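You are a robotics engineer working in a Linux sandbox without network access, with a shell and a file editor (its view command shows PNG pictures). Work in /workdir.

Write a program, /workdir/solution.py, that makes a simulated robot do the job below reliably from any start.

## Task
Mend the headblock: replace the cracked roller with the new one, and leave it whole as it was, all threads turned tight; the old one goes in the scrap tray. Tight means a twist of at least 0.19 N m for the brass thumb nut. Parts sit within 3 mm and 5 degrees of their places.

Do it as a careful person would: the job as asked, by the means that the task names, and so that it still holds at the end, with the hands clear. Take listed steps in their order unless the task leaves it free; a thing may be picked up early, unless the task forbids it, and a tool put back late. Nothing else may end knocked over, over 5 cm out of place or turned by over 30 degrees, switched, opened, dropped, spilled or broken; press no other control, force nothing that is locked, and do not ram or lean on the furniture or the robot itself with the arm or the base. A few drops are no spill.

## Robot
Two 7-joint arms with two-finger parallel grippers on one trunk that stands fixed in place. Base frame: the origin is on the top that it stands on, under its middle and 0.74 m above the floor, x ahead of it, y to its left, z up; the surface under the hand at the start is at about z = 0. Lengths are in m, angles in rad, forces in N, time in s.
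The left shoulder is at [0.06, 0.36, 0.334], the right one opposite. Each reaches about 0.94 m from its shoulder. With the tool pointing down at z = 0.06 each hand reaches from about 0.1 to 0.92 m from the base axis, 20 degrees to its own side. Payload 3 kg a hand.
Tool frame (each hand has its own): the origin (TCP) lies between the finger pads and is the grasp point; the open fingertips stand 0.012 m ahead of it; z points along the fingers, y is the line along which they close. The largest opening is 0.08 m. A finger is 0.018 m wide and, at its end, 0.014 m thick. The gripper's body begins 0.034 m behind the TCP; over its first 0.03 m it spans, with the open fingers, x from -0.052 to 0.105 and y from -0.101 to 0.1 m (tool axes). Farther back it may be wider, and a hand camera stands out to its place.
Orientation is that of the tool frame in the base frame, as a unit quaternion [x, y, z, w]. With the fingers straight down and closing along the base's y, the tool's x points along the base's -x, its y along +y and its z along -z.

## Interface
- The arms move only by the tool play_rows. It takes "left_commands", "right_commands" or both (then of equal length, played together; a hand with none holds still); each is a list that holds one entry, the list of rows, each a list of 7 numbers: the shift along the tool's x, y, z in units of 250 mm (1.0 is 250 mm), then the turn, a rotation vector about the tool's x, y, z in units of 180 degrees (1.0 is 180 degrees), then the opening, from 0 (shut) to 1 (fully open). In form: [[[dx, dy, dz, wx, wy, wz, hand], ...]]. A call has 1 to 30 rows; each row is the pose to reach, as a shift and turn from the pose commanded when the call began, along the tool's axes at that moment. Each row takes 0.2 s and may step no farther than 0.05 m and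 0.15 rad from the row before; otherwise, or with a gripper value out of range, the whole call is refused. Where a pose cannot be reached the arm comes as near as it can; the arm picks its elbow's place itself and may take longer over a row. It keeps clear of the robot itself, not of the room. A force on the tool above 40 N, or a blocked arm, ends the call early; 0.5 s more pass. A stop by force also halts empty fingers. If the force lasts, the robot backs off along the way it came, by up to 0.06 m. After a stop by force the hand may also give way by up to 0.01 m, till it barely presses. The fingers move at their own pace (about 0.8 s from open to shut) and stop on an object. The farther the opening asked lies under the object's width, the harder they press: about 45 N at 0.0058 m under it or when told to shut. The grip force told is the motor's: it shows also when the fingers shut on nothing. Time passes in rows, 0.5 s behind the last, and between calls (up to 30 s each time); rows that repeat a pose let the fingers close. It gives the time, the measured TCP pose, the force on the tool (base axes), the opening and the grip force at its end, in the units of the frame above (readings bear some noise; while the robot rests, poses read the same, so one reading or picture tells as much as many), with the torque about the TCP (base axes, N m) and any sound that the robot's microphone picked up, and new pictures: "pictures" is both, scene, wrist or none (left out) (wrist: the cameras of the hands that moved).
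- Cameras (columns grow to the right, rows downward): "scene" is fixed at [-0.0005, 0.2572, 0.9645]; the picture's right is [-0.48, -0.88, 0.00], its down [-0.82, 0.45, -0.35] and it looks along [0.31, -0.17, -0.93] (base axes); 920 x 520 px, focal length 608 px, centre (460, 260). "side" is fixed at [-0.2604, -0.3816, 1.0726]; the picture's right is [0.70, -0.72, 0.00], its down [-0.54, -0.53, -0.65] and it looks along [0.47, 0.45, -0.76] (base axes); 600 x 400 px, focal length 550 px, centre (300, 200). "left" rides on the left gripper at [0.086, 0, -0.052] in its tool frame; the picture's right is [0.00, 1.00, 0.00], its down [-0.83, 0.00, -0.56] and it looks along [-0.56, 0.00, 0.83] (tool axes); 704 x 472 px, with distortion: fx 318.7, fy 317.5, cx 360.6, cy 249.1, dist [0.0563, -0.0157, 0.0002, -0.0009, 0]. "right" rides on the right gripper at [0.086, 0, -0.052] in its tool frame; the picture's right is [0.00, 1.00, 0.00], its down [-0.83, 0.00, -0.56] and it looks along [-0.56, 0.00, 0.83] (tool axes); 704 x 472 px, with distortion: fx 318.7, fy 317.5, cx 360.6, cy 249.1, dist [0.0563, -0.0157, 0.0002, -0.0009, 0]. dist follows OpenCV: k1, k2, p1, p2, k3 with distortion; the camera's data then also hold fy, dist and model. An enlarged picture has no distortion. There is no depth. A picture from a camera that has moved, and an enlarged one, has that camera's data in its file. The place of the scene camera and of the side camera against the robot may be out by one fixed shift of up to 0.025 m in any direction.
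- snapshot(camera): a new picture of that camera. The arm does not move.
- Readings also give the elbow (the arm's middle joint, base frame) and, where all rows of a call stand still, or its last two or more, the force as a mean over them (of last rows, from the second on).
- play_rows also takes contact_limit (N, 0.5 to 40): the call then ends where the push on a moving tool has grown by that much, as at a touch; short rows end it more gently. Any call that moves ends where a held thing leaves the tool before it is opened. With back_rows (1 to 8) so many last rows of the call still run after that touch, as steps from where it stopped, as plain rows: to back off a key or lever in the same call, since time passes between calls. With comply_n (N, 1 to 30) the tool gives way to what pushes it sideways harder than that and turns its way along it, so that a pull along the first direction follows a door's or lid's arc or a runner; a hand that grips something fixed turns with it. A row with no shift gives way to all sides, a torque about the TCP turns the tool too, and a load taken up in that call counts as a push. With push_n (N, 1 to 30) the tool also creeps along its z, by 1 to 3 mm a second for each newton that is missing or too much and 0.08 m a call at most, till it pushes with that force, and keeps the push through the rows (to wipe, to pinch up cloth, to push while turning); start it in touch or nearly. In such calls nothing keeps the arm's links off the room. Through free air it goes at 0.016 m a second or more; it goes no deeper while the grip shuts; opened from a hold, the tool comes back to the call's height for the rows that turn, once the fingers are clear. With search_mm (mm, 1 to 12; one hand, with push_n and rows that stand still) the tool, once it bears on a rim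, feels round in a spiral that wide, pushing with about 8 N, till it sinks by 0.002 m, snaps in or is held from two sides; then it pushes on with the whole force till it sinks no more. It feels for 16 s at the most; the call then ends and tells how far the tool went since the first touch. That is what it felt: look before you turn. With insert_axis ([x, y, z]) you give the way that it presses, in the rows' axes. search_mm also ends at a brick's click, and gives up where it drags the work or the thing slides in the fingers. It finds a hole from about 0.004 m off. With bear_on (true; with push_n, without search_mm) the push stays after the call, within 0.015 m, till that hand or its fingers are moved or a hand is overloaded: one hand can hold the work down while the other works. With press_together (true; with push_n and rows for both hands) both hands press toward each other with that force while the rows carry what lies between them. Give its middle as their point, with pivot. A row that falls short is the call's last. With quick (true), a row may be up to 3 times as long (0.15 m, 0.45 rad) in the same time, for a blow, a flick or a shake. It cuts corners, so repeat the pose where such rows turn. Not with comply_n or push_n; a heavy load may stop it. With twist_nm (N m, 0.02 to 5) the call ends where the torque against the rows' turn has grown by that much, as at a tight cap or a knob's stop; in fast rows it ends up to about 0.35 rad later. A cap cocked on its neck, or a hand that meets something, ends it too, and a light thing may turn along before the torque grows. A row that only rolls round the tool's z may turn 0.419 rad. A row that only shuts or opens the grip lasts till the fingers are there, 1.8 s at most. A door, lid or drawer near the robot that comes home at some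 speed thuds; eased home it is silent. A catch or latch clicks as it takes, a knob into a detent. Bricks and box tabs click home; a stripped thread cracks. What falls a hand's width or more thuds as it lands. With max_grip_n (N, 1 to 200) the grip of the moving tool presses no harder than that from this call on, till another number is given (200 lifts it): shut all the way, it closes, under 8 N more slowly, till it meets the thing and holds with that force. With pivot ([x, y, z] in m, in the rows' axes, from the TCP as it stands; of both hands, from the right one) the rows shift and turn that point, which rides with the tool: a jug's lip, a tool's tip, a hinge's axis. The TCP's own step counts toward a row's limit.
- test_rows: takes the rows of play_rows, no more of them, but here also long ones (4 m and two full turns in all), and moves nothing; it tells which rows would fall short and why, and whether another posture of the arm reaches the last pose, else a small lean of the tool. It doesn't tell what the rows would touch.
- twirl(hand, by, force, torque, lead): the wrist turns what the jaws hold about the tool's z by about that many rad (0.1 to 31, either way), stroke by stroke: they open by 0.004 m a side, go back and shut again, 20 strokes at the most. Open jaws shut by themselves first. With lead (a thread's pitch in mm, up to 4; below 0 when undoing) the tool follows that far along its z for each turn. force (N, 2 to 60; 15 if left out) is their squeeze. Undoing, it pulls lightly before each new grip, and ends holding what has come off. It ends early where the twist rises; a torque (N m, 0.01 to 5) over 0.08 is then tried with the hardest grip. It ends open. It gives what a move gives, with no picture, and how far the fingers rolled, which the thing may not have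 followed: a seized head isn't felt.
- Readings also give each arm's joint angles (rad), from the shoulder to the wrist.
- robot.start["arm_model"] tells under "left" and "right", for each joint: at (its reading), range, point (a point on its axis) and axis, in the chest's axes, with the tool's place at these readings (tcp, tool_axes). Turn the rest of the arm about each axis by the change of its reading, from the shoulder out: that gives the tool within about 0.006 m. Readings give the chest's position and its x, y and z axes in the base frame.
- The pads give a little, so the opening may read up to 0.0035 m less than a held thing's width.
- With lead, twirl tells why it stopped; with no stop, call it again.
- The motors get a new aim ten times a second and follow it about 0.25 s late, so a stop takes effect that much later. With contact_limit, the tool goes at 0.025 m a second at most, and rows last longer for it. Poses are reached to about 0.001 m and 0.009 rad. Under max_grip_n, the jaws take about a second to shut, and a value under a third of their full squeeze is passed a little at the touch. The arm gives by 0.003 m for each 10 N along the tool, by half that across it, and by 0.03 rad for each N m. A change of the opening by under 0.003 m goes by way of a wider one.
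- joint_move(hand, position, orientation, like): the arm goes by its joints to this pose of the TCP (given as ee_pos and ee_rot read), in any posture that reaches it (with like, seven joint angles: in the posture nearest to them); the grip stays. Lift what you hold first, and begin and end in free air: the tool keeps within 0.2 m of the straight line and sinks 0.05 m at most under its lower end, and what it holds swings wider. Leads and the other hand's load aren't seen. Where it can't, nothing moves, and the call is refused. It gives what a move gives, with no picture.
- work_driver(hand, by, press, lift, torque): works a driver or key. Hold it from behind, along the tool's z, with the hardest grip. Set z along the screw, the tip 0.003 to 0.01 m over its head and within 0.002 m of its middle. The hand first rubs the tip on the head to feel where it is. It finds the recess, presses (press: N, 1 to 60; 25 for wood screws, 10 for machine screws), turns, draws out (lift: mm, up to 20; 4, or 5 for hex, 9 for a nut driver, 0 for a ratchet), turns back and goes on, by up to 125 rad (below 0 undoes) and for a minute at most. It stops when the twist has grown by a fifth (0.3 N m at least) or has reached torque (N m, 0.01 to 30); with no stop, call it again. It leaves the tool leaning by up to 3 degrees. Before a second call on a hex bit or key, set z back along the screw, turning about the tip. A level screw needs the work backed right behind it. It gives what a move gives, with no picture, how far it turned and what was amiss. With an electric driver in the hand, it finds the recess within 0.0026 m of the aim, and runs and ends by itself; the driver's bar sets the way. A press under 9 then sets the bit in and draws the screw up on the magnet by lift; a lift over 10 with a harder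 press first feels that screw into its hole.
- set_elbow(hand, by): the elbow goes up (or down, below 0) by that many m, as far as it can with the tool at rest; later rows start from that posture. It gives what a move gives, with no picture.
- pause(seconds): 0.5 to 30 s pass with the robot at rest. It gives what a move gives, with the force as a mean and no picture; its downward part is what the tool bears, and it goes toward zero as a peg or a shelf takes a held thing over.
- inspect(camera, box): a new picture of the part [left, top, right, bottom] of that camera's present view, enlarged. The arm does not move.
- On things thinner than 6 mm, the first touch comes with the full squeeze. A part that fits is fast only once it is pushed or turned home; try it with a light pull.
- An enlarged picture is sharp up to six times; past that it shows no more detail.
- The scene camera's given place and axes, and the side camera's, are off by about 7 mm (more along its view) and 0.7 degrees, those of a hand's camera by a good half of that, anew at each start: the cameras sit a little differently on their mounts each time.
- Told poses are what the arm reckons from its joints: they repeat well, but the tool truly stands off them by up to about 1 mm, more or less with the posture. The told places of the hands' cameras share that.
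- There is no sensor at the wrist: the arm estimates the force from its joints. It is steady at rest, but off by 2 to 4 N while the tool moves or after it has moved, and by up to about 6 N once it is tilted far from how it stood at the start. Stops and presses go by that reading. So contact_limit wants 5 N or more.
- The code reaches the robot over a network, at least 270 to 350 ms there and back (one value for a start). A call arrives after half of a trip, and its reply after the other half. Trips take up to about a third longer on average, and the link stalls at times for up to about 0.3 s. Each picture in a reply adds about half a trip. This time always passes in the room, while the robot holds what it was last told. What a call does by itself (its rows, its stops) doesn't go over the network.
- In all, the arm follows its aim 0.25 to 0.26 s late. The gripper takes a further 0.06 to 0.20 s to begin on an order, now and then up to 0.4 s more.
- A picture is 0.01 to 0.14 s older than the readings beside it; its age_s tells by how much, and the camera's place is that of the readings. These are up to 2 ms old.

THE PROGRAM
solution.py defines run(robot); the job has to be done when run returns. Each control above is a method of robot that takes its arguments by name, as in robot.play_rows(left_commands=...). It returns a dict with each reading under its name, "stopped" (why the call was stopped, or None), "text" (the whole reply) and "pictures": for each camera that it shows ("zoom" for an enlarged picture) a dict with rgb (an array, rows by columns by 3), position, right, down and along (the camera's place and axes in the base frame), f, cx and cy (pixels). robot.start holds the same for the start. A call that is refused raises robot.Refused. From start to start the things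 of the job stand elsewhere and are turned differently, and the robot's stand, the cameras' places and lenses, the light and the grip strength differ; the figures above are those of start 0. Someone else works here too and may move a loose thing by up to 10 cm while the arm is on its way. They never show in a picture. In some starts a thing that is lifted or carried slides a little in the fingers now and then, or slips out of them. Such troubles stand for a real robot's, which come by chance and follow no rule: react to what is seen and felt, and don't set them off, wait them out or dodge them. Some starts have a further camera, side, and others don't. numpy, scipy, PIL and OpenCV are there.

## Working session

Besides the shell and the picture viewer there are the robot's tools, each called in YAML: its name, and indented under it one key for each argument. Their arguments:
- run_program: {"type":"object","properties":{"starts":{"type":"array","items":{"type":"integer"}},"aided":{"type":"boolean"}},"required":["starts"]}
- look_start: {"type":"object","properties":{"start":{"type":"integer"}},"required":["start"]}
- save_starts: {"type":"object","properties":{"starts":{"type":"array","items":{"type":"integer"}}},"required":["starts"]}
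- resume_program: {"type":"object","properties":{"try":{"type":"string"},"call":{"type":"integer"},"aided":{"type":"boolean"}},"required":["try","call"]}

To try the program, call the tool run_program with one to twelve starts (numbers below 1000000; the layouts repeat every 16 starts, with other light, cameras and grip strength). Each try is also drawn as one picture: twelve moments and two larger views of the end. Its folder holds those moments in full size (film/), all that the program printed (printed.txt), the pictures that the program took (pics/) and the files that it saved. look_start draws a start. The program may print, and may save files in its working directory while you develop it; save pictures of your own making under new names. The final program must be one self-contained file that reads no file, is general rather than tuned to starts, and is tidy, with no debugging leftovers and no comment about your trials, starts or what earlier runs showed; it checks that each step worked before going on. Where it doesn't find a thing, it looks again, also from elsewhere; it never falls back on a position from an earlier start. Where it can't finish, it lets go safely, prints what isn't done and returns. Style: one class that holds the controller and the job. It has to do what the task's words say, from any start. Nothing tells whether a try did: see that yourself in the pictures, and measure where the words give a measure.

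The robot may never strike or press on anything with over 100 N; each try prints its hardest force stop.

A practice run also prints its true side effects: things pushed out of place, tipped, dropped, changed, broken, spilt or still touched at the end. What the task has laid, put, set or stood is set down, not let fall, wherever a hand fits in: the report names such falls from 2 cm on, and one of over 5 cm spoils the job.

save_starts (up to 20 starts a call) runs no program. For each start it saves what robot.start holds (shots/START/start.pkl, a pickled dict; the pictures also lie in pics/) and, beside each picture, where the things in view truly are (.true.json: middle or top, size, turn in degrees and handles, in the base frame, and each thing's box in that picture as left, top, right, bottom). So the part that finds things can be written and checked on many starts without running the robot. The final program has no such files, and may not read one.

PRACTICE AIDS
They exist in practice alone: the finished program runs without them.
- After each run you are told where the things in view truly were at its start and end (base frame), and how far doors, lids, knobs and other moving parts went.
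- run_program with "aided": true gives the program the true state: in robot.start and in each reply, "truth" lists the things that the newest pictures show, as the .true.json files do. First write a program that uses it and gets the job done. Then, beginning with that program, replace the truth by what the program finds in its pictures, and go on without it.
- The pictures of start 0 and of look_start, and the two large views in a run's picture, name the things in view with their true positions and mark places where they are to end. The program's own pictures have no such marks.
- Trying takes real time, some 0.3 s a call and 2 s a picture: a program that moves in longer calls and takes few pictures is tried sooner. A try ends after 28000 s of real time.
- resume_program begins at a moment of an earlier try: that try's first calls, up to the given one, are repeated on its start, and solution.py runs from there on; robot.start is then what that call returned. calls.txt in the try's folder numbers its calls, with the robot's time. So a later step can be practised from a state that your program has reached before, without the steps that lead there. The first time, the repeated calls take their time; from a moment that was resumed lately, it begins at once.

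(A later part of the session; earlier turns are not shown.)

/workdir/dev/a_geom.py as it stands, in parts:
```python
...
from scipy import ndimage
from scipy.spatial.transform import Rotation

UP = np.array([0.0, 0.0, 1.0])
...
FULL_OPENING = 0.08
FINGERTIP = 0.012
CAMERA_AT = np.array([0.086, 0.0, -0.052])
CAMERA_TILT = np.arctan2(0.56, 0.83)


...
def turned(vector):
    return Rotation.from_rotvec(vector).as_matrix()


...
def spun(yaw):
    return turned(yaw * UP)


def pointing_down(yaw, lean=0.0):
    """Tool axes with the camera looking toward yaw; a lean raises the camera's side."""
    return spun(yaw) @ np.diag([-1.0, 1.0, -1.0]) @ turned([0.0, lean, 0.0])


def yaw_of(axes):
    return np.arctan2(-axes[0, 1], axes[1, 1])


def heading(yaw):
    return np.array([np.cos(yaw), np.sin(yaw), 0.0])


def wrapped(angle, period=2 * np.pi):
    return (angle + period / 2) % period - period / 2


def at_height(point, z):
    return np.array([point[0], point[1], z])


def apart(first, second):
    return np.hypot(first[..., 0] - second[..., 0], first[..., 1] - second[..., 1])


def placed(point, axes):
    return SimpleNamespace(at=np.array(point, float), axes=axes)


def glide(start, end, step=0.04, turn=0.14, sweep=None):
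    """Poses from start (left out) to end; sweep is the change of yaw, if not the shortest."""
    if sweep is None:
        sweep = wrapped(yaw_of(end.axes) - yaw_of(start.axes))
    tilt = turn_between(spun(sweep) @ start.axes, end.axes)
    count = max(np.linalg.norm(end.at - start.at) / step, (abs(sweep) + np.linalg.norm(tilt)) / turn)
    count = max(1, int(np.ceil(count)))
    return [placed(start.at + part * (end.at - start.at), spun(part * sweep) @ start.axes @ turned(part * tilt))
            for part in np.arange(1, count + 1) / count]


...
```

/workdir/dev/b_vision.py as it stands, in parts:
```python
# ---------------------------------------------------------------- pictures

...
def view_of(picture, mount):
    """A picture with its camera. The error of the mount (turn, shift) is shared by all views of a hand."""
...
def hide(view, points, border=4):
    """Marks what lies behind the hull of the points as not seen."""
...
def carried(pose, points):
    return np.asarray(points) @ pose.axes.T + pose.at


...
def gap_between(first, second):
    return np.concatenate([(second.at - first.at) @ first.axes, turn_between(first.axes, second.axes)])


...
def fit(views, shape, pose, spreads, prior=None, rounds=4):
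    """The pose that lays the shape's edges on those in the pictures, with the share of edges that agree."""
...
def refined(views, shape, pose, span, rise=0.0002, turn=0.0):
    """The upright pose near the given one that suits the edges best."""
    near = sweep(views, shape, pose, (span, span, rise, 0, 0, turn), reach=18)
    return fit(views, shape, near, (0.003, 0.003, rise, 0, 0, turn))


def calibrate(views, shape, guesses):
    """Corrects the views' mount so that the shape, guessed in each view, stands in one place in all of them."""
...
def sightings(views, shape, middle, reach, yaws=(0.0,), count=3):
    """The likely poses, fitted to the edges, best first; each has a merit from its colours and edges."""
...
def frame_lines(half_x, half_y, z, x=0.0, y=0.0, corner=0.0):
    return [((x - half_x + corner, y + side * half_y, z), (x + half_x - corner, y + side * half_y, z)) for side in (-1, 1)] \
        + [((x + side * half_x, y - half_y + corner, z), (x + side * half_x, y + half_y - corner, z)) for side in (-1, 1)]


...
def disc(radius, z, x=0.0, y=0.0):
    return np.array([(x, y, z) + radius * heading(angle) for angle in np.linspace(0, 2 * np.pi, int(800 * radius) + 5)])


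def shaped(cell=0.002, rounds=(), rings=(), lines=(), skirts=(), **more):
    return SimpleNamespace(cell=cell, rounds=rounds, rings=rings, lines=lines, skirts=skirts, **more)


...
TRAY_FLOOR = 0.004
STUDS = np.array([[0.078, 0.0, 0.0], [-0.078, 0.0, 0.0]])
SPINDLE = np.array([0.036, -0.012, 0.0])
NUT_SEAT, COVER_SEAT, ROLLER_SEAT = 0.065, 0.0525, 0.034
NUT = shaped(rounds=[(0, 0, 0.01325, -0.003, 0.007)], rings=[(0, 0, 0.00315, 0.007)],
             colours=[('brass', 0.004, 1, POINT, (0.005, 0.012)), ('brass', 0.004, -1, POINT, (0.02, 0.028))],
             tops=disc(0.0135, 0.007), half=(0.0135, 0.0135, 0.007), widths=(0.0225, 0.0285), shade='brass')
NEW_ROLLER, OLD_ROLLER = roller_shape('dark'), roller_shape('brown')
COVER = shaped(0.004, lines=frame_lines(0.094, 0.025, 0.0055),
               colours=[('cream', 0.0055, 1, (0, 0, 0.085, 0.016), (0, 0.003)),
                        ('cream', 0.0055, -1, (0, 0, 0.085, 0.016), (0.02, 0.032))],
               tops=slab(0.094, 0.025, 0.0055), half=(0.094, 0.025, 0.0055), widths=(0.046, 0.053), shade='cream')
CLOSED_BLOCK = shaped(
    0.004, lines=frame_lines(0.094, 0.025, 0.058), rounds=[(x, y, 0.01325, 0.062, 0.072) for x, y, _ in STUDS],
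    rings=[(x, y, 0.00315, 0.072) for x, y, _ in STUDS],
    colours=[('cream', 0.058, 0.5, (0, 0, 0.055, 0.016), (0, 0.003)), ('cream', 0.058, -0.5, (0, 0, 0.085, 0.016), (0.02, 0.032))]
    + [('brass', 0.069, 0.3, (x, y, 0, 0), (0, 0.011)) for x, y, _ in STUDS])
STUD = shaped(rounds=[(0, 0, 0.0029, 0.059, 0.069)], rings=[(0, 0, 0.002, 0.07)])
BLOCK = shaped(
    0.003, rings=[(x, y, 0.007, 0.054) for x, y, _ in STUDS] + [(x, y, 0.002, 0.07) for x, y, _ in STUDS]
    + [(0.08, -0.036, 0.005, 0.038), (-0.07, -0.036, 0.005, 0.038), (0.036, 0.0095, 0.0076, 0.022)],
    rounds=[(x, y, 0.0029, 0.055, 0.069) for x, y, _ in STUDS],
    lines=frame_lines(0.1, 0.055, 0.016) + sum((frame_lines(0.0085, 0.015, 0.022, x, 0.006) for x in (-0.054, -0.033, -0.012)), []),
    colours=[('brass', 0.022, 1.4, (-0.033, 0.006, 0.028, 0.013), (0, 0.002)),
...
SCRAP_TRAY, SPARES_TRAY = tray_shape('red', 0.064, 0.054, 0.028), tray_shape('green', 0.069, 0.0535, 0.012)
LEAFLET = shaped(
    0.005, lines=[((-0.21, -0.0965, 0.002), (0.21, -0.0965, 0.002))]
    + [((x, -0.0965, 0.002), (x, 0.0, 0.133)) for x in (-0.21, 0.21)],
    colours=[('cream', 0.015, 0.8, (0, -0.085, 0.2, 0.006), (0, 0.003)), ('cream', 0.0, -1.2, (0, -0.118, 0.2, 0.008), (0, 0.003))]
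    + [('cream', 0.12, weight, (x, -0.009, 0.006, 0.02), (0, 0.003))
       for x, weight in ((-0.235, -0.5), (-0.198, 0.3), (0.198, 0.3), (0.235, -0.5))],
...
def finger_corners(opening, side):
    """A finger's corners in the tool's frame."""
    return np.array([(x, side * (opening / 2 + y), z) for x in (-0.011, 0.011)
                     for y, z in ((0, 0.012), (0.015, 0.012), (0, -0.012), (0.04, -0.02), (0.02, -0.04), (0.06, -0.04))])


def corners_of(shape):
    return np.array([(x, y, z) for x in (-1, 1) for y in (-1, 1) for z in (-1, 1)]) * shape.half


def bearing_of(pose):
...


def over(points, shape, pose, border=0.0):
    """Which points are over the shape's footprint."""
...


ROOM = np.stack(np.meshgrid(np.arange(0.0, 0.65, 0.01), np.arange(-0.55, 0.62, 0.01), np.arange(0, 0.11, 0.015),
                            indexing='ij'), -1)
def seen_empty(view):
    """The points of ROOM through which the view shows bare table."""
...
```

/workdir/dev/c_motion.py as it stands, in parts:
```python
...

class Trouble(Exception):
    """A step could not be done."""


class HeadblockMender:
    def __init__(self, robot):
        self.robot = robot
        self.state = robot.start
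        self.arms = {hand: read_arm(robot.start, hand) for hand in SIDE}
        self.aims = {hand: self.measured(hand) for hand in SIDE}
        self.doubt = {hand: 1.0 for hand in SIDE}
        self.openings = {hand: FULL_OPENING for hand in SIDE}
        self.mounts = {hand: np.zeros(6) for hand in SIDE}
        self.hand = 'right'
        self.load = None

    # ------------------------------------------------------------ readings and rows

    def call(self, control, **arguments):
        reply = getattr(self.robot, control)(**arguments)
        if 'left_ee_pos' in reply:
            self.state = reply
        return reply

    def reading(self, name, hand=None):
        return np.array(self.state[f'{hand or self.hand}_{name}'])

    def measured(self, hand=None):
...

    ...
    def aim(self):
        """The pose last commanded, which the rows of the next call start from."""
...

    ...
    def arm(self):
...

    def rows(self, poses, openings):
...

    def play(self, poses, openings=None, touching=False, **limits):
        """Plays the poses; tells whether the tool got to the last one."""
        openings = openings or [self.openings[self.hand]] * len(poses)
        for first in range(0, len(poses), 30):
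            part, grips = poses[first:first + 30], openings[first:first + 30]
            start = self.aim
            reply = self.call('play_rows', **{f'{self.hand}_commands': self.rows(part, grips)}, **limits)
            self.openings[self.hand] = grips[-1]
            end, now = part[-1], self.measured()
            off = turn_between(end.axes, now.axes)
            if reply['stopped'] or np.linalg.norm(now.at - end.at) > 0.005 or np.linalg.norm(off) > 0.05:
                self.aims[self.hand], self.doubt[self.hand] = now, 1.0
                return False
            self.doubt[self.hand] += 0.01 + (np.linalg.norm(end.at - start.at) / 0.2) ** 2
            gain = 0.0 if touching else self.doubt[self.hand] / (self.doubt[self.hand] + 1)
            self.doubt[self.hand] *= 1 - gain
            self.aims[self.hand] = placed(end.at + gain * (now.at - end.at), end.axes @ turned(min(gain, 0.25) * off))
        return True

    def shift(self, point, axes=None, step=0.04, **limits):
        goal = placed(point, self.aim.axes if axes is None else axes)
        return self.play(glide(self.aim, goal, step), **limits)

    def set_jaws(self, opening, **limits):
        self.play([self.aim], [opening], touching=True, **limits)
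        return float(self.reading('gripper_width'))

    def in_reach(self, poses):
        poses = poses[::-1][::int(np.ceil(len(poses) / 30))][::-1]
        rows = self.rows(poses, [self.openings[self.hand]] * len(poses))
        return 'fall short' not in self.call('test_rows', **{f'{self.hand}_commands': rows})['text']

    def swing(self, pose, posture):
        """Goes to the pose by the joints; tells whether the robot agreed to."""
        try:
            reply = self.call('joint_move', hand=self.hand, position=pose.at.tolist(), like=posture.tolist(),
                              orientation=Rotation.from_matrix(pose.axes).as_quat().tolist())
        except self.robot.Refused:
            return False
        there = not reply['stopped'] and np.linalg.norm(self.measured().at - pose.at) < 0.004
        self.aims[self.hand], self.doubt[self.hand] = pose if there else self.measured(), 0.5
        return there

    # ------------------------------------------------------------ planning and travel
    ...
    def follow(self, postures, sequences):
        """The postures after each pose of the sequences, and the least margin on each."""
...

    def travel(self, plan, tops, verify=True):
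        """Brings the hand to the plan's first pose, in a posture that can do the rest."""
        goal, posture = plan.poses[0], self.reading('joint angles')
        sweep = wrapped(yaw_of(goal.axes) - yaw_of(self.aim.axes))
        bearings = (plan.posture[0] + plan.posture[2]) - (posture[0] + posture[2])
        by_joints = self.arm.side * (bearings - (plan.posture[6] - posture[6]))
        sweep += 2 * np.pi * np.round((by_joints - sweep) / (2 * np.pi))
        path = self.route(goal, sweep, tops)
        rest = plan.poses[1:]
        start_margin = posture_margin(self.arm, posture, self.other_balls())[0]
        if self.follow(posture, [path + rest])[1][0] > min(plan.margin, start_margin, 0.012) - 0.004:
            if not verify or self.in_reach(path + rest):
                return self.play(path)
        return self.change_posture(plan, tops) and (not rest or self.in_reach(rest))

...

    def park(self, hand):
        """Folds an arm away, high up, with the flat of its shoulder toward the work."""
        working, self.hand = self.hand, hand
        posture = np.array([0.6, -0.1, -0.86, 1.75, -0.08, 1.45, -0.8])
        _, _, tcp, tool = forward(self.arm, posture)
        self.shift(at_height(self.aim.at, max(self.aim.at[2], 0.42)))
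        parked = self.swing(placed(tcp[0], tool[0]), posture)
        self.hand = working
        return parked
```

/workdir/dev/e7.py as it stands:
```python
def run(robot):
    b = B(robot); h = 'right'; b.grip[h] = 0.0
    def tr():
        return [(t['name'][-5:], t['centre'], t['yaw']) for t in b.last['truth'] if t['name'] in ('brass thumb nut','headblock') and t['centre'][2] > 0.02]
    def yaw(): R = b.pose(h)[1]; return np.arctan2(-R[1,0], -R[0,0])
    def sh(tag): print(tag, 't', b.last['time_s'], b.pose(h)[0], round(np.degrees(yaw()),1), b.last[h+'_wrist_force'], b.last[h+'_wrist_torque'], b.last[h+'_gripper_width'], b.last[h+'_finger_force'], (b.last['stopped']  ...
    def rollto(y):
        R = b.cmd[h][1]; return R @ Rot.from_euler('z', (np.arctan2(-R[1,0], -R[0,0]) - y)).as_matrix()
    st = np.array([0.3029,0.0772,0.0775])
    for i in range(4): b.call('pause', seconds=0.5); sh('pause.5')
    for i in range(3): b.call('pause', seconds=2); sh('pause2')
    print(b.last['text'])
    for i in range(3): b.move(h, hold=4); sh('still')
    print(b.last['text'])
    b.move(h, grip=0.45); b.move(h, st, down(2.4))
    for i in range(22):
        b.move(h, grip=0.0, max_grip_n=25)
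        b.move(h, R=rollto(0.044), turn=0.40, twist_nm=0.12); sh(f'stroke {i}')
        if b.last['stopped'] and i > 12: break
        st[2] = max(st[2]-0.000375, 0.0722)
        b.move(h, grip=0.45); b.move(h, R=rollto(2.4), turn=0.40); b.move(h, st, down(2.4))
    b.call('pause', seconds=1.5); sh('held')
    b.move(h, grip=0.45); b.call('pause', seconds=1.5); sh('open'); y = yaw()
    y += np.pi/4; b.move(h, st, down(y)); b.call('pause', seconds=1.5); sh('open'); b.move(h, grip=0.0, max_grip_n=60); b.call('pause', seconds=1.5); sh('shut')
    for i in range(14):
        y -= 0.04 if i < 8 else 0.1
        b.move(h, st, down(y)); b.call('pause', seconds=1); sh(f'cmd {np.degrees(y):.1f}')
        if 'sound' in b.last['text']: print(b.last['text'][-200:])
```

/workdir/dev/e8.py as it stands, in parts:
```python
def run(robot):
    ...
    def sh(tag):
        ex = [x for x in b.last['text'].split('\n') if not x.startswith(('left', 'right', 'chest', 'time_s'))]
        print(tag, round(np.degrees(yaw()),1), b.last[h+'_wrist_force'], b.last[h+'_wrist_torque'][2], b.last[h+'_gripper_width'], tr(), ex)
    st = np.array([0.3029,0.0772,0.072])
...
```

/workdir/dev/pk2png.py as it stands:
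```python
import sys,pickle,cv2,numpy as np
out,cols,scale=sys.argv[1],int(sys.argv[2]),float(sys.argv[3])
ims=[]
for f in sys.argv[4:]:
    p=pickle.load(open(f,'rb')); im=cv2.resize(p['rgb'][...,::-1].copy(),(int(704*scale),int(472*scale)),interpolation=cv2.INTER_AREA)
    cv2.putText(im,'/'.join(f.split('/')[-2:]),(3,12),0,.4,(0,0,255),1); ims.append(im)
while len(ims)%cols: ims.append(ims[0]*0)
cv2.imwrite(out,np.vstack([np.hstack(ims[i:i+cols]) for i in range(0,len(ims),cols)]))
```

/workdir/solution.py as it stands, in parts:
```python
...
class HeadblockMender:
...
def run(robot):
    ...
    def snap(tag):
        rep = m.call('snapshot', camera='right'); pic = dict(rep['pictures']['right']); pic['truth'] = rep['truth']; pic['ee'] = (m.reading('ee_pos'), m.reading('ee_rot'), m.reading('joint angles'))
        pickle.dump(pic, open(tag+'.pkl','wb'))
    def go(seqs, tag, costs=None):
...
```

```bash
cd /workdir; python3 - <<'E'
s=open('dev/b_vision.py').read()
s=s.replace("COVER = shaped(0.004, lines=frame_lines(0.094, 0.025, 0.0055),","COVER = shaped(0.004, lines=frame_lines(0.094, 0.025, 0.0055), skirts=frame_lines(0.094, 0.025, -0.0055)[:2],")
s=s.replace("0.004, lines=frame_lines(0.094, 0.025, 0.058), rounds","0.004, lines=frame_lines(0.094, 0.025, 0.058), skirts=frame_lines(0.094, 0.025, 0.047)[:2],\n    rounds")
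open('dev/b_vision.py','w').write(s)

s=open('dev/a_geom.py').read()
s=s.replace("from scipy.spatial.transform","from scipy.spatial import cKDTree\nfrom scipy.spatial.transform")
s=s.replace("CAMERA_AT = np.array([0.086, 0.0, -0.052])\nCAMERA_TILT = np.arctan2(0.56, 0.83)\n","")
open('dev/a_geom.py','w').write(s)

s=open('dev/c_motion.py').read()
a=s.index("        self.mounts ="); b=s.index("    # ------------------------------------------------------------ readings and rows")
s=s[:a]+'''        self.hand = 'right'
        self.mount = np.zeros(6)
        self.views = []
        self.empty = np.zeros(ROOM.shape[:3], bool)
        self.block = self.leaflet = self.scrap_tray = self.spares_tray = None
        self.nuts = [part('nut', NUT, stud + NUT_SEAT * UP) for stud in STUDS]
        self.cover = part('cover', COVER, COVER_SEAT * UP)
        self.old_roller = part('cracked roller', OLD_ROLLER, SPINDLE + ROLLER_SEAT * UP)
        self.new_roller = part('new roller', NEW_ROLLER, SPINDLE + ROLLER_SEAT * UP, seated=False)
        self.parts = self.nuts + [self.cover, self.old_roller, self.new_roller]
        self.cover_bearing = 0.0
        self.held = self.grip = None

'''+s[b:]
s=s.replace('''class Trouble(Exception):
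    """A step could not be done."""
''','''PITCH = 0.001
THREAD = 0.0058
SQUEEZE = 35
STATIONS = [((0.28, 0.05, 0.36), 0, 20), ((0.3, -0.15, 0.42), 90, 30), ((0.3, 0.12, 0.4), 90, 10)]
MORE_STATIONS = [((0.28, 0.2, 0.34), 45, 10), ((0.34, 0.05, 0.36), 170, 15), ((0.32, -0.18, 0.36), 10, 20)]


class Trouble(Exception):
    """A step could not be done."""


def part(name, shape, seat, seated=True):
    """A part of the job: its seat in the headblock's frame, and its pose when it is off the seat."""
    return SimpleNamespace(name=name, shape=shape, seat=seat, seated=seated, pose=None)
''')
s=s.replace('''            if reply['stopped'] or np.linalg.norm(now.at - end.at) > 0.005 or np.linalg.norm(off) > 0.05:
                self.aims[self.hand], self.doubt[self.hand] = now, 1.0
                return False
''','''            if reply['stopped'] or np.linalg.norm(now.at - end.at) > 0.005 or np.linalg.norm(off) > 0.05:
                self.note('stop', reply['stopped'], now.at, end.at, self.reading('wrist_force'))  # dev
                way = end.at - start.at
                if 'contact_limit' in limits and self.still_held():
                    now = placed(start.at + way * ((now.at - start.at) @ way) / (way @ way), end.axes)
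                self.aims[self.hand], self.doubt[self.hand] = now, 1.0
                self.check_hold()
                return False
''')
s=s.replace('''end.axes @ turned(min(gain, 0.25) * off))
        return True
''','''end.axes @ turned(min(gain, 0.25) * off))
            self.check_hold()
        return True

    def still_held(self):
        return not self.held or self.reading('gripper_width') > self.held.shape.widths[0] - 0.003

    def check_hold(self):
        if not self.still_held():
            lost, self.held = self.held, None
            lost.pose = placed(at_height(self.aim.at, lost.shape.half[2]), spun(bearing_of(lost.pose)))
            raise Trouble(f'the {lost.name} slipped out of the fingers')

    @property
    def load(self):
        """The held part as a box in the tool's frame."""
        if self.held:
            corners = carried(self.grip, corners_of(self.held.shape))
            return (*self.grip.at[:2], *np.ptp(corners, axis=0)[:2] / 2, corners[:, 2].max())
        return None
''')
s=s.replace('''pose if there else self.measured(), 0.5
''','''pose if there else self.measured(), 0.5
        self.check_hold()
''')
s=s.replace("            part, grips = poses[first:first + 30], openings[first:first + 30]","            batch, grips = poses[first:first + 30], openings[first:first + 30]").replace("self.rows(part, grips)","self.rows(batch, grips)").replace("end, now = part[-1]","end, now = batch[-1]")
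s=s.replace('''    def park(self, hand):''','''    def go(self, plans, tops):
        """Travels to the start of the best plan that the robot can follow."""
        for plan in plans[:4]:
            self.note('plan', plan.index, 'margin %.3f room %.3f' % (plan.margin, plan.room), plan.poses[-1].at, 'yaw %.0f' % np.degrees(yaw_of(plan.poses[0].axes)))  # dev
            if self.travel(plan, tops):
                return plan
        raise Trouble('the arm finds no way there')

    def park(self, hand):''')
s=s.replace("def travel(self, plan, tops, verify=True):","def travel(self, plan, tops):").replace("            if not verify or self.in_reach(path + rest):","            if self.in_reach(path + rest):")
open('dev/c_motion.py','w').write(s)
a=open('dev/a_geom.py').read()
a=a.replace("""    return [placed(start.at + part * (end.at - start.at), spun(part * sweep) @ start.axes @ turned(part * tilt))
            for part in np.arange(1, count + 1) / count]""","""    return [placed(start.at + share * (end.at - start.at), spun(share * sweep) @ start.axes @ turned(share * tilt))
            for share in np.arange(1, count + 1) / count]""")
a=a.replace('''def glide(''','''def raised(pose, by):
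    return placed(pose.at + by * UP, pose.axes)


def within(frame, pose):
    """The pose in the frame's own axes."""
    return placed((pose.at - frame.at) @ frame.axes, frame.axes.T @ pose.axes)


def joined(frame, pose):
    """The pose, given in the frame's own axes, in the base frame."""
    return placed(frame.at + frame.axes @ pose.at, frame.axes @ pose.axes)


def glide(''')
open('dev/a_geom.py','w').write(a)
E
cat > dev/d_job.py <<'E'
    # ------------------------------------------------------------ what stands where

    def seat_of(self, part):
        bearing = bearing_of(self.block)
        if part is self.cover:
            bearing = self.cover_bearing + wrapped(bearing - self.cover_bearing, np.pi)
        return placed(carried(self.block, part.seat), spun(bearing))

    def pose_of(self, part):
        return self.seat_of(part) if part.seated else part.pose

    def tops(self, *without):
        """Points on the tops of all that the hand has to miss."""
        things = [(BLOCK, self.block), (LEAFLET, self.leaflet), (SCRAP_TRAY, self.scrap_tray), (SPARES_TRAY, self.spares_tray)]
        things += [(part.shape, self.pose_of(part)) for part in self.parts if self.block and part is not self.held]
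        things = [(shape, pose) for shape, pose in things if pose]
        levels = np.cumprod(~self.empty, axis=2).sum(2)
        others = (ROOM[:, :, 0] + 0.015 * levels[..., None] * UP)[levels > 0]
        for shape, pose in things:
            others = others[~over(others, shape, pose, 0.02)]
        skipped = [self.pose_of(part).at for part in without]
        return np.vstack([others] + [carried(pose, shape.tops) for shape, pose in things
                                     if not any(np.array_equal(pose.at, at) for at in skipped)])

    def look(self):
        view = view_of(self.call('snapshot', camera=self.hand)['pictures'][self.hand], self.mount)
        self.shot = getattr(self, 'shot', 0) + 1; self.note('look', self.shot, self.measured().at)  # dev
        self.record()  # dev
        tool = self.measured()
        for side in (-1, 1):
            hide(view, carried(tool, finger_corners(self.reading('gripper_width'), side)))
        self.check_hold()
        if self.held:
            self.check_grip(view)
            hide(view, carried(joined(tool, self.grip), corners_of(self.held.shape)))
        self.empty |= seen_empty(view)
        return view

    def check_grip(self, view):
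        """Finds how the held part sits between the fingers now."""
        tool, shape = self.measured(), self.held.shape
        expected = joined(tool, self.grip)
        found = fit([view], shape, expected, (0.0005, 0.0002, 0.0005, 0.002, 0.02, 0.002))
        self.note('grip', self.held.name, 'q %.2f' % found.quality, gap_between(expected, found) * [1e3, 1e3, 1e3, 57, 57, 57], 'w', self.reading('gripper_width'))  # dev

    def sight(self, views, shape, middle, reach, yaws=(0.0,), least=0.3):
        """The believable sightings, leaving out what is only printed on the leaflet."""
        found = sightings(views, shape, middle, reach, yaws)
        self.note('sight', [name for name, value in globals().items() if value is shape], *['| %s c%.2f q%.2f' % (pose.at, pose.colour, pose.quality) for pose in found])  # dev
        return [pose for pose in found if pose.merit > least
                and (shape is LEAFLET or not self.leaflet or not over(pose.at, LEAFLET, self.leaflet))]

    def survey(self, stations=STATIONS):
        """Looks over the whole table from high up."""
        self.openings[self.hand] = FULL_OPENING
        self.shift(at_height(self.aim.at, max(self.aim.at[2], 0.2 if self.leaflet else 0.38)))
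        tops, self.views = self.tops(), []
        self.empty[:] = False
        for point, yaw, lean in stations:
            pose = placed(point, pointing_down(np.radians(yaw), np.radians(lean)))
            plans = self.plans([[pose]], [0], tops, FULL_OPENING)
            if plans and self.travel(plans[0], tops):
                self.views.append(self.look())
        if not self.views:
            raise Trouble('the camera gets no view of the table')
        self.map_table()

    def map_table(self):
        half_turn = np.radians(np.arange(0, 180, 8))
        for name, shape, yaws in (('leaflet', LEAFLET, np.radians(np.arange(-160, -19, 4))),
                                  ('scrap_tray', SCRAP_TRAY, half_turn), ('spares_tray', SPARES_TRAY, half_turn)):
            found = [pose for pose in self.sight(self.views, shape, TABLE, TABLE_REACH, yaws, 0.15) if pose.colour > 0.65]
            if found:
                setattr(self, name, found[0])

    def find_block(self, views, reach=0.14):
        """Looks for the headblock around its last place; tells whether it showed."""
        yaws = bearing_of(self.block) + np.radians(np.arange(-48, 49, 4))
        if self.cover.seated:
            found = self.sight(views, COVER, at_height(self.block.at, COVER_SEAT), reach, yaws, 0.2)
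        else:
            found = self.sight(views, BLOCK, self.block.at, reach, np.append(yaws, yaws + np.pi), 0.15)
        if found:
            self.block = placed(at_height(found[0].at, 0), found[0].axes)
        return bool(found)

    def find_loose(self, part, views, middle, reach):
        """Looks for a part that stands on the table or in a tray; tells whether it showed."""
        shape = part.shape
        yaws = np.radians(np.arange(0, 180, 5)) if shape is COVER else (0.0,)
        found = self.sight(views, shape, at_height(middle, shape.half[2] + 0.002), reach, yaws)
        taken = [other.pose.at for other in self.parts if other is not part and not other.seated and other.pose]
        found = [pose for pose in found if all(apart(pose.at, at) > 0.015 for at in taken)]
        if not found:
            return False
        best = min((pose for pose in found if pose.merit > 0.7 * found[0].merit), key=lambda pose: apart(pose.at, middle))
        best = refined(views, shape, placed(at_height(best.at, self.floor_at(best.at) + shape.half[2]), best.axes),
                       0.003, turn=0.02 * (shape is COVER))
        before = bearing_of(part.pose) if part.pose else 0.0
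        part.pose = placed(best.at, spun(before + wrapped(bearing_of(best) - before, np.pi)))
        return True

    def floor_at(self, point):
        trays = ((SCRAP_TRAY, self.scrap_tray), (SPARES_TRAY, self.spares_tray))
        return TRAY_FLOOR * any(pose and over(point, shape, pose) for shape, pose in trays)

    def find(self, part, views):
        """Looks for a part around its last place; tells whether it showed."""
        return self.find_block(views) if part.seated else self.find_loose(part, views, part.pose.at, 0.14)

    def search(self, part):
        """Looks for a part all over the table, from more places if need be."""
        for stations in (STATIONS, MORE_STATIONS):
            self.survey(stations)
            self.find_block(self.views, 0.2)
            if self.find_block(self.views, 0.25) if part.seated else self.find_loose(part, self.views, TABLE, TABLE_REACH):
                return
        raise Trouble(f'the {part.name} is not to be seen')

    def look_down_on(self, point, height, yaw=None, ahead=0.0):
        """A view of the point from about that height, with the camera looking toward yaw if one is given."""
        yaws = np.radians(np.arange(0, 360, 30)) if yaw is None else yaw + np.radians([0, -15, 15, -30, 30])
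        wanted = yaw_of(self.aim.axes) if yaw is None else yaw
        choices = [(turn, lift) for turn in yaws for lift in (0, 0.04, 0.09)]
        poses = [[placed(at_height(point, height + lift) + ahead * heading(turn), pointing_down(turn))] for turn, lift in choices]
        costs = [0.005 * abs(wrapped(turn - wanted)) + 0.1 * lift for turn, lift in choices]
        tops = self.tops()
        self.go(self.plans(poses, costs, tops, FULL_OPENING), tops)
        return self.look()

    def prepare(self):
        """Finds the headblock and, by looking at it from all sides, how the camera sits on the hand."""
        self.mount[:] = 0
        for stations in (STATIONS, MORE_STATIONS):
            self.survey(stations)
            found = self.sight(self.views, CLOSED_BLOCK, TABLE, TABLE_REACH, np.radians(np.arange(0, 180, 6)), 0.1)
            found = [pose for pose in found if pose.colour > 0.6]
            if found:
                break
        else:
            raise Trouble('the headblock is not to be seen')
        self.block, views, guesses = found[0], [], []
        front = wrapped(bearing_of(self.block) + np.pi / 2, np.pi)
        for turn, height, ahead in ((0, 0.21, 0), (0, 0.125, 0.025), (60, 0.15, 0), (120, 0.14, 0.01), (180, 0.125, 0.025), (180, 0.2, 0)):
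            try:
                view = self.look_down_on(self.block.at, height, front + np.radians(turn), ahead)
            except Trouble:
                continue
            yaws = bearing_of(self.block) + np.radians(np.arange(-32, 33, 4))
            found = self.sight([view], CLOSED_BLOCK, self.block.at, 0.13, yaws, 0.2)
            if found:
                self.block = placed(at_height(found[0].at, 0), found[0].axes)
                views.append(view)
                guesses.append(self.block)
        if len(views) < 4:
            raise Trouble('the camera gets too few views of the headblock')
        self.block = calibrate(views, CLOSED_BLOCK, guesses)
        qualities = [fit([view], CLOSED_BLOCK, self.block, [0] * 6, rounds=1).quality for view in views]
        self.note('mount', np.degrees(self.mount[:3]), self.mount[3:] * 1e3, np.array(qualities), self.block.at)  # dev
        if min(qualities) < 0.45:
            raise Trouble('the views of the headblock disagree')
        self.cover_bearing = bearing_of(self.block)
        self.map_table()
        if not self.find_loose(self.new_roller, self.views, TABLE, TABLE_REACH):
            self.search(self.new_roller)

    # ------------------------------------------------------------ taking and putting down

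    def lower(self, goal, beyond=0.0, step=0.005):
        """Goes down to the goal, or a little beyond, till it touches; tells how far above the goal it ended."""
        self.shift(goal.at - beyond * UP, goal.axes, step, touching=True, contact_limit=6)
        gap = self.measured().at[2] - goal.at[2]
        self.note('lower', 'gap %.1f' % (gap * 1e3), self.reading('wrist_force'))  # dev
        return gap

    def grasp_pose(self, part, pose, yaw):
        half = part.shape.half[2]
        return placed(pose.at + max(half + 0.0005, FINGERTIP + 0.0025 - half) * UP, pointing_down(yaw))

    def yaws_for(self, part, pose, on_block):
        """The yaws of the hand at which its fingers fit around the part."""
        if part is self.cover:
            return bearing_of(pose) + np.array([0, np.pi])
        if part.shape is not NUT and on_block:
            return bearing_of(self.block) + np.radians([55, 62, 70, 235, 242, 250])
        return np.radians(np.arange(0, 360, 22.5))

    def approach(self, poses, part, strokes=0):
        """Travels to a place high over one of the poses. With strokes (1: undoing, -1: doing up) the hand
        is given the widest swing that there is room for. Returns the pose and that swing."""
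        tops, opening = self.tops(*([] if part is self.held else [part])), 2 * part.shape.half[1] + 0.012
        if strokes:
            tops = tops[~over(tops, BLOCK, self.block)]
        ranked = []
        for eighths in (6, 5, 4, 3, 2, 1) if strokes else (0,):
            turns = strokes * np.arange(1, 2 * eighths + 1) * np.pi / 8
            sequences = [[raised(pose, 0.12), raised(pose, 0.04), pose] + [placed(pose.at, spun(turn) @ pose.axes) for turn in turns]
                         for pose in poses]
            costs = [0.001 * abs(wrapped(yaw_of(pose.axes) - yaw_of(self.aim.axes))) + 0.002 * (6 - eighths) for pose in poses]
            plans = self.plans(sequences, costs, tops, opening)
            for plan in plans:
                plan.swing = eighths * np.pi / 4
            ranked = sorted(ranked + plans[:2 if strokes else 4], key=lambda plan: -plan.score)
            if plans and min(plans[0].margin, plans[0].room) > 0.012:
                break
        plan = self.go(ranked, self.tops())
        return plan.poses[2], plan.swing

    def fetch(self, part, strokes=0):
        """Finds the part and shuts the fingers on it. Returns the swing that the hand has there."""
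        self.openings[self.hand] = 2 * part.shape.half[1] + (0.011 if part is self.old_roller else 0.016)
        for _ in range(4):
            planned = self.pose_of(part)
            grasps = [self.grasp_pose(part, planned, yaw) for yaw in self.yaws_for(part, planned, part.seated)]
            grasp, swing = self.approach(grasps, part, strokes)
            views = [self.look()]
            if not self.find(part, views):
                opening = self.openings[self.hand]
                self.search(part)
                self.openings[self.hand] = opening
                continue
            pose = self.pose_of(part)
            turn = wrapped(bearing_of(pose) - bearing_of(planned)) * (part.seated or part is self.cover)
            if apart(pose.at, planned.at) > 0.012 or abs(turn) > 0.15:
                continue
            hover = raised(self.grasp_pose(part, pose, yaw_of(grasp.axes) + turn), 0.04)
            self.shift(hover.at, hover.axes)
            views.append(self.look())
            found = refined(views, part.shape, pose, 0.002, 0.006 if strokes else 0.001, 0.01 * (part is self.cover))
            self.note('fetch', part.name, 'q %.2f' % found.quality, found.at, (found.at - pose.at) * 1e3, self.true(part, found))  # dev
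            if found.quality > 0.45:
                break
        else:
            raise Trouble(f'the {part.name} is not where it seemed to be')
        yaw = yaw_of(hover.axes) + wrapped(bearing_of(found) - bearing_of(pose))
        grasp = self.grasp_pose(part, found, yaw)
        self.shift(grasp.at + 0.022 * UP, grasp.axes)
        if self.lower(grasp) > 0.0015 and self.lower(grasp) > 0.0015:
            raise Trouble(f'the fingers meet something beside the {part.name}')
        width = self.set_jaws(0.0, max_grip_n=SQUEEZE)
        self.note('width', width, self.reading('finger_force'), self.reading('wrist_force'))  # dev
        if not part.shape.widths[0] < width < part.shape.widths[1]:
            raise Trouble(f'the fingers missed the {part.name}')
        part.pose = placed(found.at, spun(yaw + np.pi * np.round(wrapped(bearing_of(found) - yaw) / np.pi) * (part is self.cover)))
        self.grip = within(placed(self.measured().at, grasp.axes), part.pose)
        self.grip.at[1] = 0.0
        return swing

    def lift(self, part, slowly=0.0):
        """Takes up the part that the fingers are shut on, slowly for as long as it is on a pin."""
        self.held, part.seated = part, False
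        if slowly and not self.shift(self.aim.at + slowly * UP, step=0.005, touching=True, contact_limit=9):
            raise Trouble(f'the {part.name} sticks')
        self.shift(self.aim.at + 0.02 * UP)

    def tool_for(self, pose):
        """The pose of the tool that brings the held part to the given one."""
        axes = pose.axes @ self.grip.axes.T
        return placed(pose.at - axes @ self.grip.at, axes)

    def resting(self, point, tool_axes):
        """The pose of the tool at which the held part touches down on the point."""
        axes = tool_axes @ self.grip.axes
        return self.tool_for(placed(point + np.abs(axes[2]) @ self.held.shape.half * UP, axes))

    def release(self, by=0.012):
        part, self.held = self.held, None
        pose = joined(self.measured(), self.grip)
        part.pose = placed(pose.at, spun(bearing_of(pose)))
        self.set_jaws(min(2 * part.shape.half[1] + by, FULL_OPENING))

    def free_places(self, shape, yaws):
        """Bare places on the table, near the headblock and well apart: (point, yaw, cost)."""
        feet = [disc(0.1, 0, *arm.points[0, :2]) for arm in self.arms.values()] + [disc(0.07, 0)]
        tree = cKDTree(np.vstack([self.tops()] + feet)[:, :2])
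        points = ROOM[12:50:2, 16:96:2, 0].reshape(-1, 3)
        points = points[np.all([apart(points, arm.points[0]) > 0.1 for arm in self.arms.values()], axis=0)]
        spine = np.linspace(-1, 1, 7) * (shape.half[0] - shape.half[1])
        places = []
        for yaw in yaws:
            room = tree.query((points[:, None] + np.outer(spine, heading(yaw)))[..., :2])[0].min(1) - shape.half[1]
            costs = 0.03 * apart(points, self.block.at) + 0.5 * np.maximum(0.045 - room, 0) + np.where(room < 0.015, np.inf, 0)
            for _ in range(8):
                best = costs.argmin()
                if np.isfinite(costs[best]):
                    places.append((points[best], yaw, costs[best]))
                costs = np.where(apart(points, points[best]) < 0.05, np.inf, costs)
        return places

    def put_down(self, rests, costs):
        """Sets the held part down at one of the tool's poses."""
        tops, opening = self.tops(), 2 * self.held.shape.half[1] + 0.012
        load_only = [[raised(rest, 0.05), raised(rest, 0.006)] for rest in rests]
        rest = rests[self.go(self.plans(load_only, costs, tops, opening), tops).index]
        self.look()
        self.shift(rest.at + 0.014 * UP)
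        if self.lower(rest, 0.006, 0.003) > 0.004 and self.lower(rest, 0.006, 0.003) > 0.004:
            self.shift(self.aim.at + 0.05 * UP)
            raise Trouble(f'something is in the way of the {self.held.name}')
        self.release()
        self.shift(self.aim.at + 0.05 * UP)

    def set_aside(self):
        shape = self.held.shape
        yaws = np.radians(np.arange(0, 360, 30))
        places = self.free_places(shape, yaws if shape is COVER else [0.0])
        if shape is not COVER:
            places = [(point, yaw, cost) for point, _, cost in places for yaw in yaws]
        if not places:
            raise Trouble(f'there is no room for the {self.held.name}')
        self.put_down([self.resting(point, pointing_down(yaw)) for point, yaw, _ in places],
                      [cost + 0.001 * abs(wrapped(yaw - yaw_of(self.aim.axes))) for _, yaw, cost in places])

    # ------------------------------------------------------------ threads

    def roll(self, turn, rise=0.0, step=0.4, **limits):
        """Turns the hand about its own axis, anticlockwise from above; tells whether it got all the way."""
        count = int(np.ceil(abs(turn) / step))
        poses = [joined(self.aim, placed([0, 0, -share * rise], spun(-share * turn))) for share in np.arange(1, count + 1) / count]
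        return self.play(poses, touching=True, **limits)

    def regrip(self, turn):
        """Lets go of the nut, turns the hand by that much and takes the nut again."""
        count, opening = int(np.ceil(abs(turn) / 0.4)), 0.037
        poses = [joined(self.aim, placed([0, 0, 0], spun(-share * turn))) for share in np.arange(count + 1) / count]
        self.play(poses + [poses[-1]] * 2, [opening] * (count + 2) + [0.0], touching=True)
        width = self.reading('gripper_width')
        self.note('regrip', width, self.measured().at, self.reading('wrist_force'), self.reading('wrist_torque')[2])  # dev
        if not NUT.widths[0] < width < NUT.widths[1]:
            raise Trouble('the fingers lost the nut')

    def is_free(self):
        """Tries with a light pull whether the nut has left its thread."""
        start, before = self.aim, self.measured().at[2]
        self.shift(start.at + 0.002 * UP, touching=True)
        self.note('pull', (self.measured().at[2] - before) * 1e3, self.reading('wrist_force'))  # dev
        if self.measured().at[2] - before > 0.0011:
            return True
        self.shift(start.at, touching=True)
        return False

    def unscrew(self, nut):
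        swing = self.fetch(nut, strokes=1)
        height, rise = max(nut.pose.at[2] - NUT_SEAT, 0.0), PITCH * swing / (2 * np.pi)
        while height < 2 * THREAD:
            if not self.roll(swing, np.clip(THREAD - height, 0, rise)):
                raise Trouble('the nut does not turn')
            height += rise
            if height > THREAD + 0.0007 and self.is_free():
                return
            self.regrip(-swing)
        raise Trouble('the nut does not come off')

    def screw_tight(self, swing):
        """Turns the nut that the fingers hold on its stud down until the twist shows that it is tight."""
        height, left, idle, firm = THREAD, swing, [self.reading('wrist_torque')[2]], 0
        while height > -0.003:
            if left < 0.04:
                self.regrip(swing)
                idle.append(self.reading('wrist_torque')[2])
                left = swing
            before = yaw_of(self.aim.axes)
            turn = min(left, 0.05) if firm else left
            drop = np.clip(height, 0, PITCH * turn / (2 * np.pi))
            whole = self.roll(-turn, -drop, 0.4 if height > 0.001 else 0.2, **({} if firm else {'twist_nm': 0.26}))
            turn = turn if whole else np.clip((before - yaw_of(self.aim.axes) + 0.1) % (2 * np.pi) - 0.1, 0, turn)
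            left, height = left - turn, height - PITCH * turn / (2 * np.pi)
            twist = self.reading('wrist_torque')[2] - np.median(idle)
            self.note('turn', whole, 'h %.2f' % (height * 1e3), 'twist %.2f' % twist, 'base %.2f' % np.median(idle), firm, self.reading('gripper_width'), self.reading('wrist_force'))  # dev
            twists = (twists if firm else []) + [twist]
            if len(twists) > 1 and min(twists[-2:]) > 0.3 or len(twists) > 3 and np.mean(twists[-4:]) > 0.31:
                return
            firm = (firm or not whole or twist > 0.26) and not (len(twists) > 3 and np.mean(twists[-4:]) < 0.1)
        raise Trouble('the nut does not get tight')

    # ------------------------------------------------------------ putting parts on their pins

    def seat_now(self, part, views):
        """The part's seat, measured afresh in the views; None if it doesn't show there."""
        if part.shape is NUT:
            stud = placed(at_height(self.seat_of(part).at, 0), self.block.axes)
            found = refined(views, STUD, stud, 0.002)
            self.note('stud', 'q %.2f' % found.quality, found.at, (found.at - stud.at) * 1e3)  # dev
            return placed(at_height(found.at, NUT_SEAT + THREAD), found.axes) if found.quality > 0.35 else None
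        found = refined(views, BLOCK, self.block, 0.0015, turn=0.01)
        self.note('block', 'q %.2f' % found.quality, found.at, (found.at - self.block.at) * 1e3)  # dev
        if found.quality < 0.3:
            return None
        self.block = placed(at_height(found.at, 0), found.axes)
        return self.seat_of(part)

    def tools_for_seat(self, part, seat):
        if part is self.cover:
            return [self.tool_for(seat)]
        return [self.tool_for(placed(seat.at, spun(yaw))) for yaw in self.yaws_for(part, seat, True)]

    def mount_part(self, part, strokes=0):
        """Brings the held part down over its pin or pins. Returns the swing that the hand has there."""
        for _ in range(4):
            views = []
            if part is self.cover:
                views.append(self.look_beside_cover())
                if not self.find_block(views):
                    raise Trouble('the headblock is not to be seen')
            planned = self.block
            tool, swing = self.approach(self.tools_for_seat(part, self.seat_of(part)), part, strokes)
            view = self.look()
            if part is not self.cover:
                views.append(view)
                if not self.find_block(views):
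                    raise Trouble('the headblock is not to be seen')
            turn = wrapped(bearing_of(self.block) - bearing_of(planned))
            if apart(self.block.at, planned.at) > 0.012 or abs(turn) > 0.15:
                continue
            axes = spun(turn) @ tool.axes @ self.grip.axes
            self.shift(self.tool_for(placed(self.seat_of(part).at, axes)).at + 0.05 * UP, axes @ self.grip.axes.T)
            views.append(self.look())
            seat = self.seat_now(part, views)
            if seat:
                break
        else:
            raise Trouble(f'the seat of the {part.name} does not show')
        goal = self.tool_for(seat if part is self.cover else placed(seat.at, axes))
        depth = {NUT_SEAT: 0.0065, COVER_SEAT: 0.016, ROLLER_SEAT: 0.026}[part.seat[2]]
        for offset in PECKS:
            self.shift(goal.at + offset + (depth + 0.004) * UP, goal.axes, touching=offset.any())
            if self.lower(placed(goal.at + offset, goal.axes), 0.003, 0.003) < 0.0025:
                self.record()  # dev
                return swing
            self.shift(at_height(self.aim.at, goal.at[2] + depth + 0.004), step=0.01, touching=True)
        raise Trouble(f'the {part.name} does not go on')

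    def look_beside_cover(self):
        """A view of the open headblock past the cover in the hand."""
        tool = self.tool_for(self.seat_of(self.cover))
        poses = [[placed(at_height(tool.at, height) + aside * tool.axes[:, 1], tool.axes)]
                 for aside in (-0.12, 0.12) for height in (0.14, 0.17)]
        tops = self.tops()
        self.go(self.plans(poses, [0, 0.003] * 2, tops, 0.05), tops)
        return self.look()

    def leave_seated(self, part):
        """Lets go of the part on its seat and makes sure by eye that it sits there."""
        self.release(0.008)
        part.seated = True
        views = []
        for rise in (0.04, 0.08):
            self.shift(self.aim.at + rise * UP)
            views.append(self.look())
        seat = self.seat_of(part)
        found = refined(views, part.shape, seat, 0.002, 0.003, 0.01 * (part is self.cover))
        self.note('seated', part.name, 'q %.2f' % found.quality, (found.at - seat.at) * 1e3, self.true(part, found))  # dev
        if found.quality < 0.4 or abs(found.at[2] - seat.at[2]) > 0.0015:
            part.seated = part.shape is NUT
            raise Trouble(f'the {part.name} does not sit right')

    # ------------------------------------------------------------ the steps of the job

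    def take_off_nut(self, nut):
        if nut.seated:
            self.unscrew(nut)
            self.lift(nut, 0.008)
            self.set_aside()

    def take_off_cover(self):
        if self.cover.seated:
            self.fetch(self.cover)
            self.lift(self.cover, 0.025)
            self.set_aside()

    def find_open_block(self):
        for stations in (None, STATIONS, MORE_STATIONS):
            if stations:
                self.survey(stations)
            if self.find_block(self.views if stations else [self.look_down_on(self.block.at, 0.18)]):
                return
        raise Trouble('the open headblock is not to be seen')

    def find_scrap_tray(self):
        """Looks at the scrap tray from above; tells whether the cracked roller lies in it."""
        for stations in (None, STATIONS, MORE_STATIONS):
            if stations:
                self.survey(stations)
            if self.scrap_tray:
                view = self.look_down_on(self.scrap_tray.at, 0.19)
                found = self.sight([view], SCRAP_TRAY, self.scrap_tray.at, 0.14, np.radians(np.arange(0, 180, 8)), 0.2)
                if found and found[0].colour > 0.65:
                    self.scrap_tray = found[0]
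                    return view
        raise Trouble('the scrap tray is not to be seen')

    def is_scrapped(self):
        view = self.find_scrap_tray()
        return self.find_loose(self.old_roller, [view], self.scrap_tray.at, 0.06) \
            and over(self.old_roller.pose.at, SCRAP_TRAY, self.scrap_tray)

    def scrap_old_roller(self):
        roller = self.old_roller
        if not roller.seated and self.is_scrapped():
            return
        slowly = 0.028 * roller.seated
        self.fetch(roller)
        self.lift(roller, slowly)
        self.find_scrap_tray()
        choices = [(np.array([x, y, TRAY_FLOOR]), yaw, lean) for x, y in ((0, 0), (-0.02, 0), (0.02, 0), (0, -0.015), (0, 0.015))
                   for yaw in np.radians(np.arange(0, 360, 30)) for lean in (0, 0.2, 0.4)]
        self.put_down([self.resting(carried(self.scrap_tray, at), pointing_down(yaw, lean)) for at, yaw, lean in choices],
                      [0.1 * np.hypot(*at[:2]) + 0.02 * lean + 0.0005 * abs(wrapped(yaw - yaw_of(self.aim.axes))) for at, yaw, lean in choices])
        if not self.is_scrapped():
            raise Trouble('the cracked roller is not in the scrap tray')

    def put_on(self, part):
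        if not part.seated:
            self.fetch(part)
            self.lift(part)
            self.mount_part(part)
            self.leave_seated(part)

    def put_on_nut(self, nut):
        if nut.seated:
            swing = self.fetch(nut, strokes=-1)
        else:
            self.fetch(nut)
            self.lift(nut)
            swing = self.mount_part(nut, strokes=-1)
            self.held, nut.seated = None, True
        self.screw_tight(swing)
        self.held = nut
        self.leave_seated(nut)

    def let_go(self):
        """Sets down what the hand holds and gets the hand clear."""
        if self.held:
            try:
                self.shift(self.aim.at + 0.03 * UP, step=0.005, contact_limit=9)
                self.set_aside()
            except Trouble as trouble:
                print(f'While setting down: {trouble}.')
        if self.held:
            self.lower(placed(at_height(self.aim.at, FINGERTIP), self.aim.axes))
            self.release()
        if self.openings[self.hand] == 0:
            self.set_jaws(min(max(self.reading('gripper_width'), 0.03) + 0.01, FULL_OPENING))
        self.shift(at_height(self.aim.at, max(self.aim.at[2], 0.16)))

    def attempt(self, name, step, *arguments):
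        for _ in range(5):
            try:
                self.note('STEP', name)  # dev
                step(*arguments)
                return True
            except Trouble as trouble:
                print(f'{name}: {trouble}.')
                self.note('TROUBLE', trouble)  # dev
                self.let_go()
        return False

    def mend(self):
        steps = [('find the headblock', self.prepare),
                 ('take off the first nut', self.take_off_nut, self.nuts[0]),
                 ('take off the second nut', self.take_off_nut, self.nuts[1]),
                 ('take off the cover', self.take_off_cover),
                 ('look into the headblock', self.find_open_block),
                 ('put the cracked roller in the scrap tray', self.scrap_old_roller),
                 ('put the new roller on', self.put_on, self.new_roller),
                 ('put the cover on', self.put_on, self.cover),
                 ('do up the first nut', self.put_on_nut, self.nuts[0]),
                 ('do up the second nut', self.put_on_nut, self.nuts[1]),
                 ('see that the cracked roller is still in the tray', self.scrap_old_roller)]
        self.park('left')
        while steps and self.attempt(*steps[0]):
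            steps.pop(0)
        self.let_go()
        print('Not done: ' + '; '.join(step[0] for step in steps) if steps else 'The headblock is mended.')
E
cat > dev/e_dev.py <<'E'

    def note(self, *what):  # dev
        np.set_printoptions(precision=4, suppress=True, linewidth=200)  # dev
        with open('log.txt', 'a') as log:  # dev
            print('%.1f' % self.state['time_s'], *what, file=log)  # dev

    def record(self):  # dev
        import pickle  # dev
        keep = {key: value for key, value in self.__dict__.items() if key not in ('robot', 'views', 'state', 'arms')}  # dev
        keep['empty'] = np.packbits(self.empty)  # dev
        keep['state'] = {key: value for key, value in self.state.items() if key not in ('pictures', 'arm_model', 'text')}  # dev
        with open('states.pkl', 'ab') as out:  # dev
            pickle.dump(keep, out)  # dev

    def true(self, part, pose):  # dev
        things = [thing for thing in self.state.get('truth', []) if part.name in thing['name'] and 'centre' in thing]  # dev
        return 'true off %s' % (1e3 * min((pose.at - thing['centre'] for thing in things), key=np.linalg.norm)).round(1) if things else ''  # dev
E
cat > dev/f_run.py <<'E'


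def run(robot):
    HeadblockMender(robot).mend()
E
python3 - <<'E'
s=open('/workdir/dev/c_motion.py').read()
s=s.replace("STATIONS = [((0.28, 0.05","TABLE, TABLE_REACH = np.array([0.33, 0.03, 0.0]), (0.33, 0.55)\nPECKS = [np.zeros(3)] * 2 + [radius * heading(angle) for radius, count in ((0.001, 6), (0.002, 10))\n                             for angle in np.arange(count) * 2 * np.pi / count]\nSTATIONS = [((0.28, 0.05",1)
open('/workdir/dev/c_motion.py','w').write(s)
E
cat > dev/build.py <<'E'
import sys,re
final=len(sys.argv)>1
R=lambda n:open(f'/workdir/dev/{n}.py').read().strip('\n')
s=R('a_geom')+'\n\n\n'+R('b_vision')+'\n\n\n'+R('c_motion')+'\n\n'+R('d_job')+'\n'+('' if final else '\n'+R('e_dev')+'\n')+'\n\n'+R('f_run')+'\n'
if final: s=''.join(l for l in s.splitlines(True) if not l.rstrip().endswith('# dev'))
compile(s,'solution.py','exec'); open('/workdir/solution.py','w').write(s); print(len(s.splitlines()),'lines')
E
python3 dev/build.py
```

```text
1404 lines
```

```bash
cd /workdir; wc -l dev/[a-f]_*.py; python3 -m pyflakes solution.py 2>&1 | head; python3 -c "import solution"
```

```text
  187 dev/a_geom.py
  384 dev/b_vision.py
  236 dev/c_motion.py
  574 dev/d_job.py
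   17 dev/e_dev.py
    4 dev/f_run.py
 1402 total
python3.13: No module named pyflakes
```

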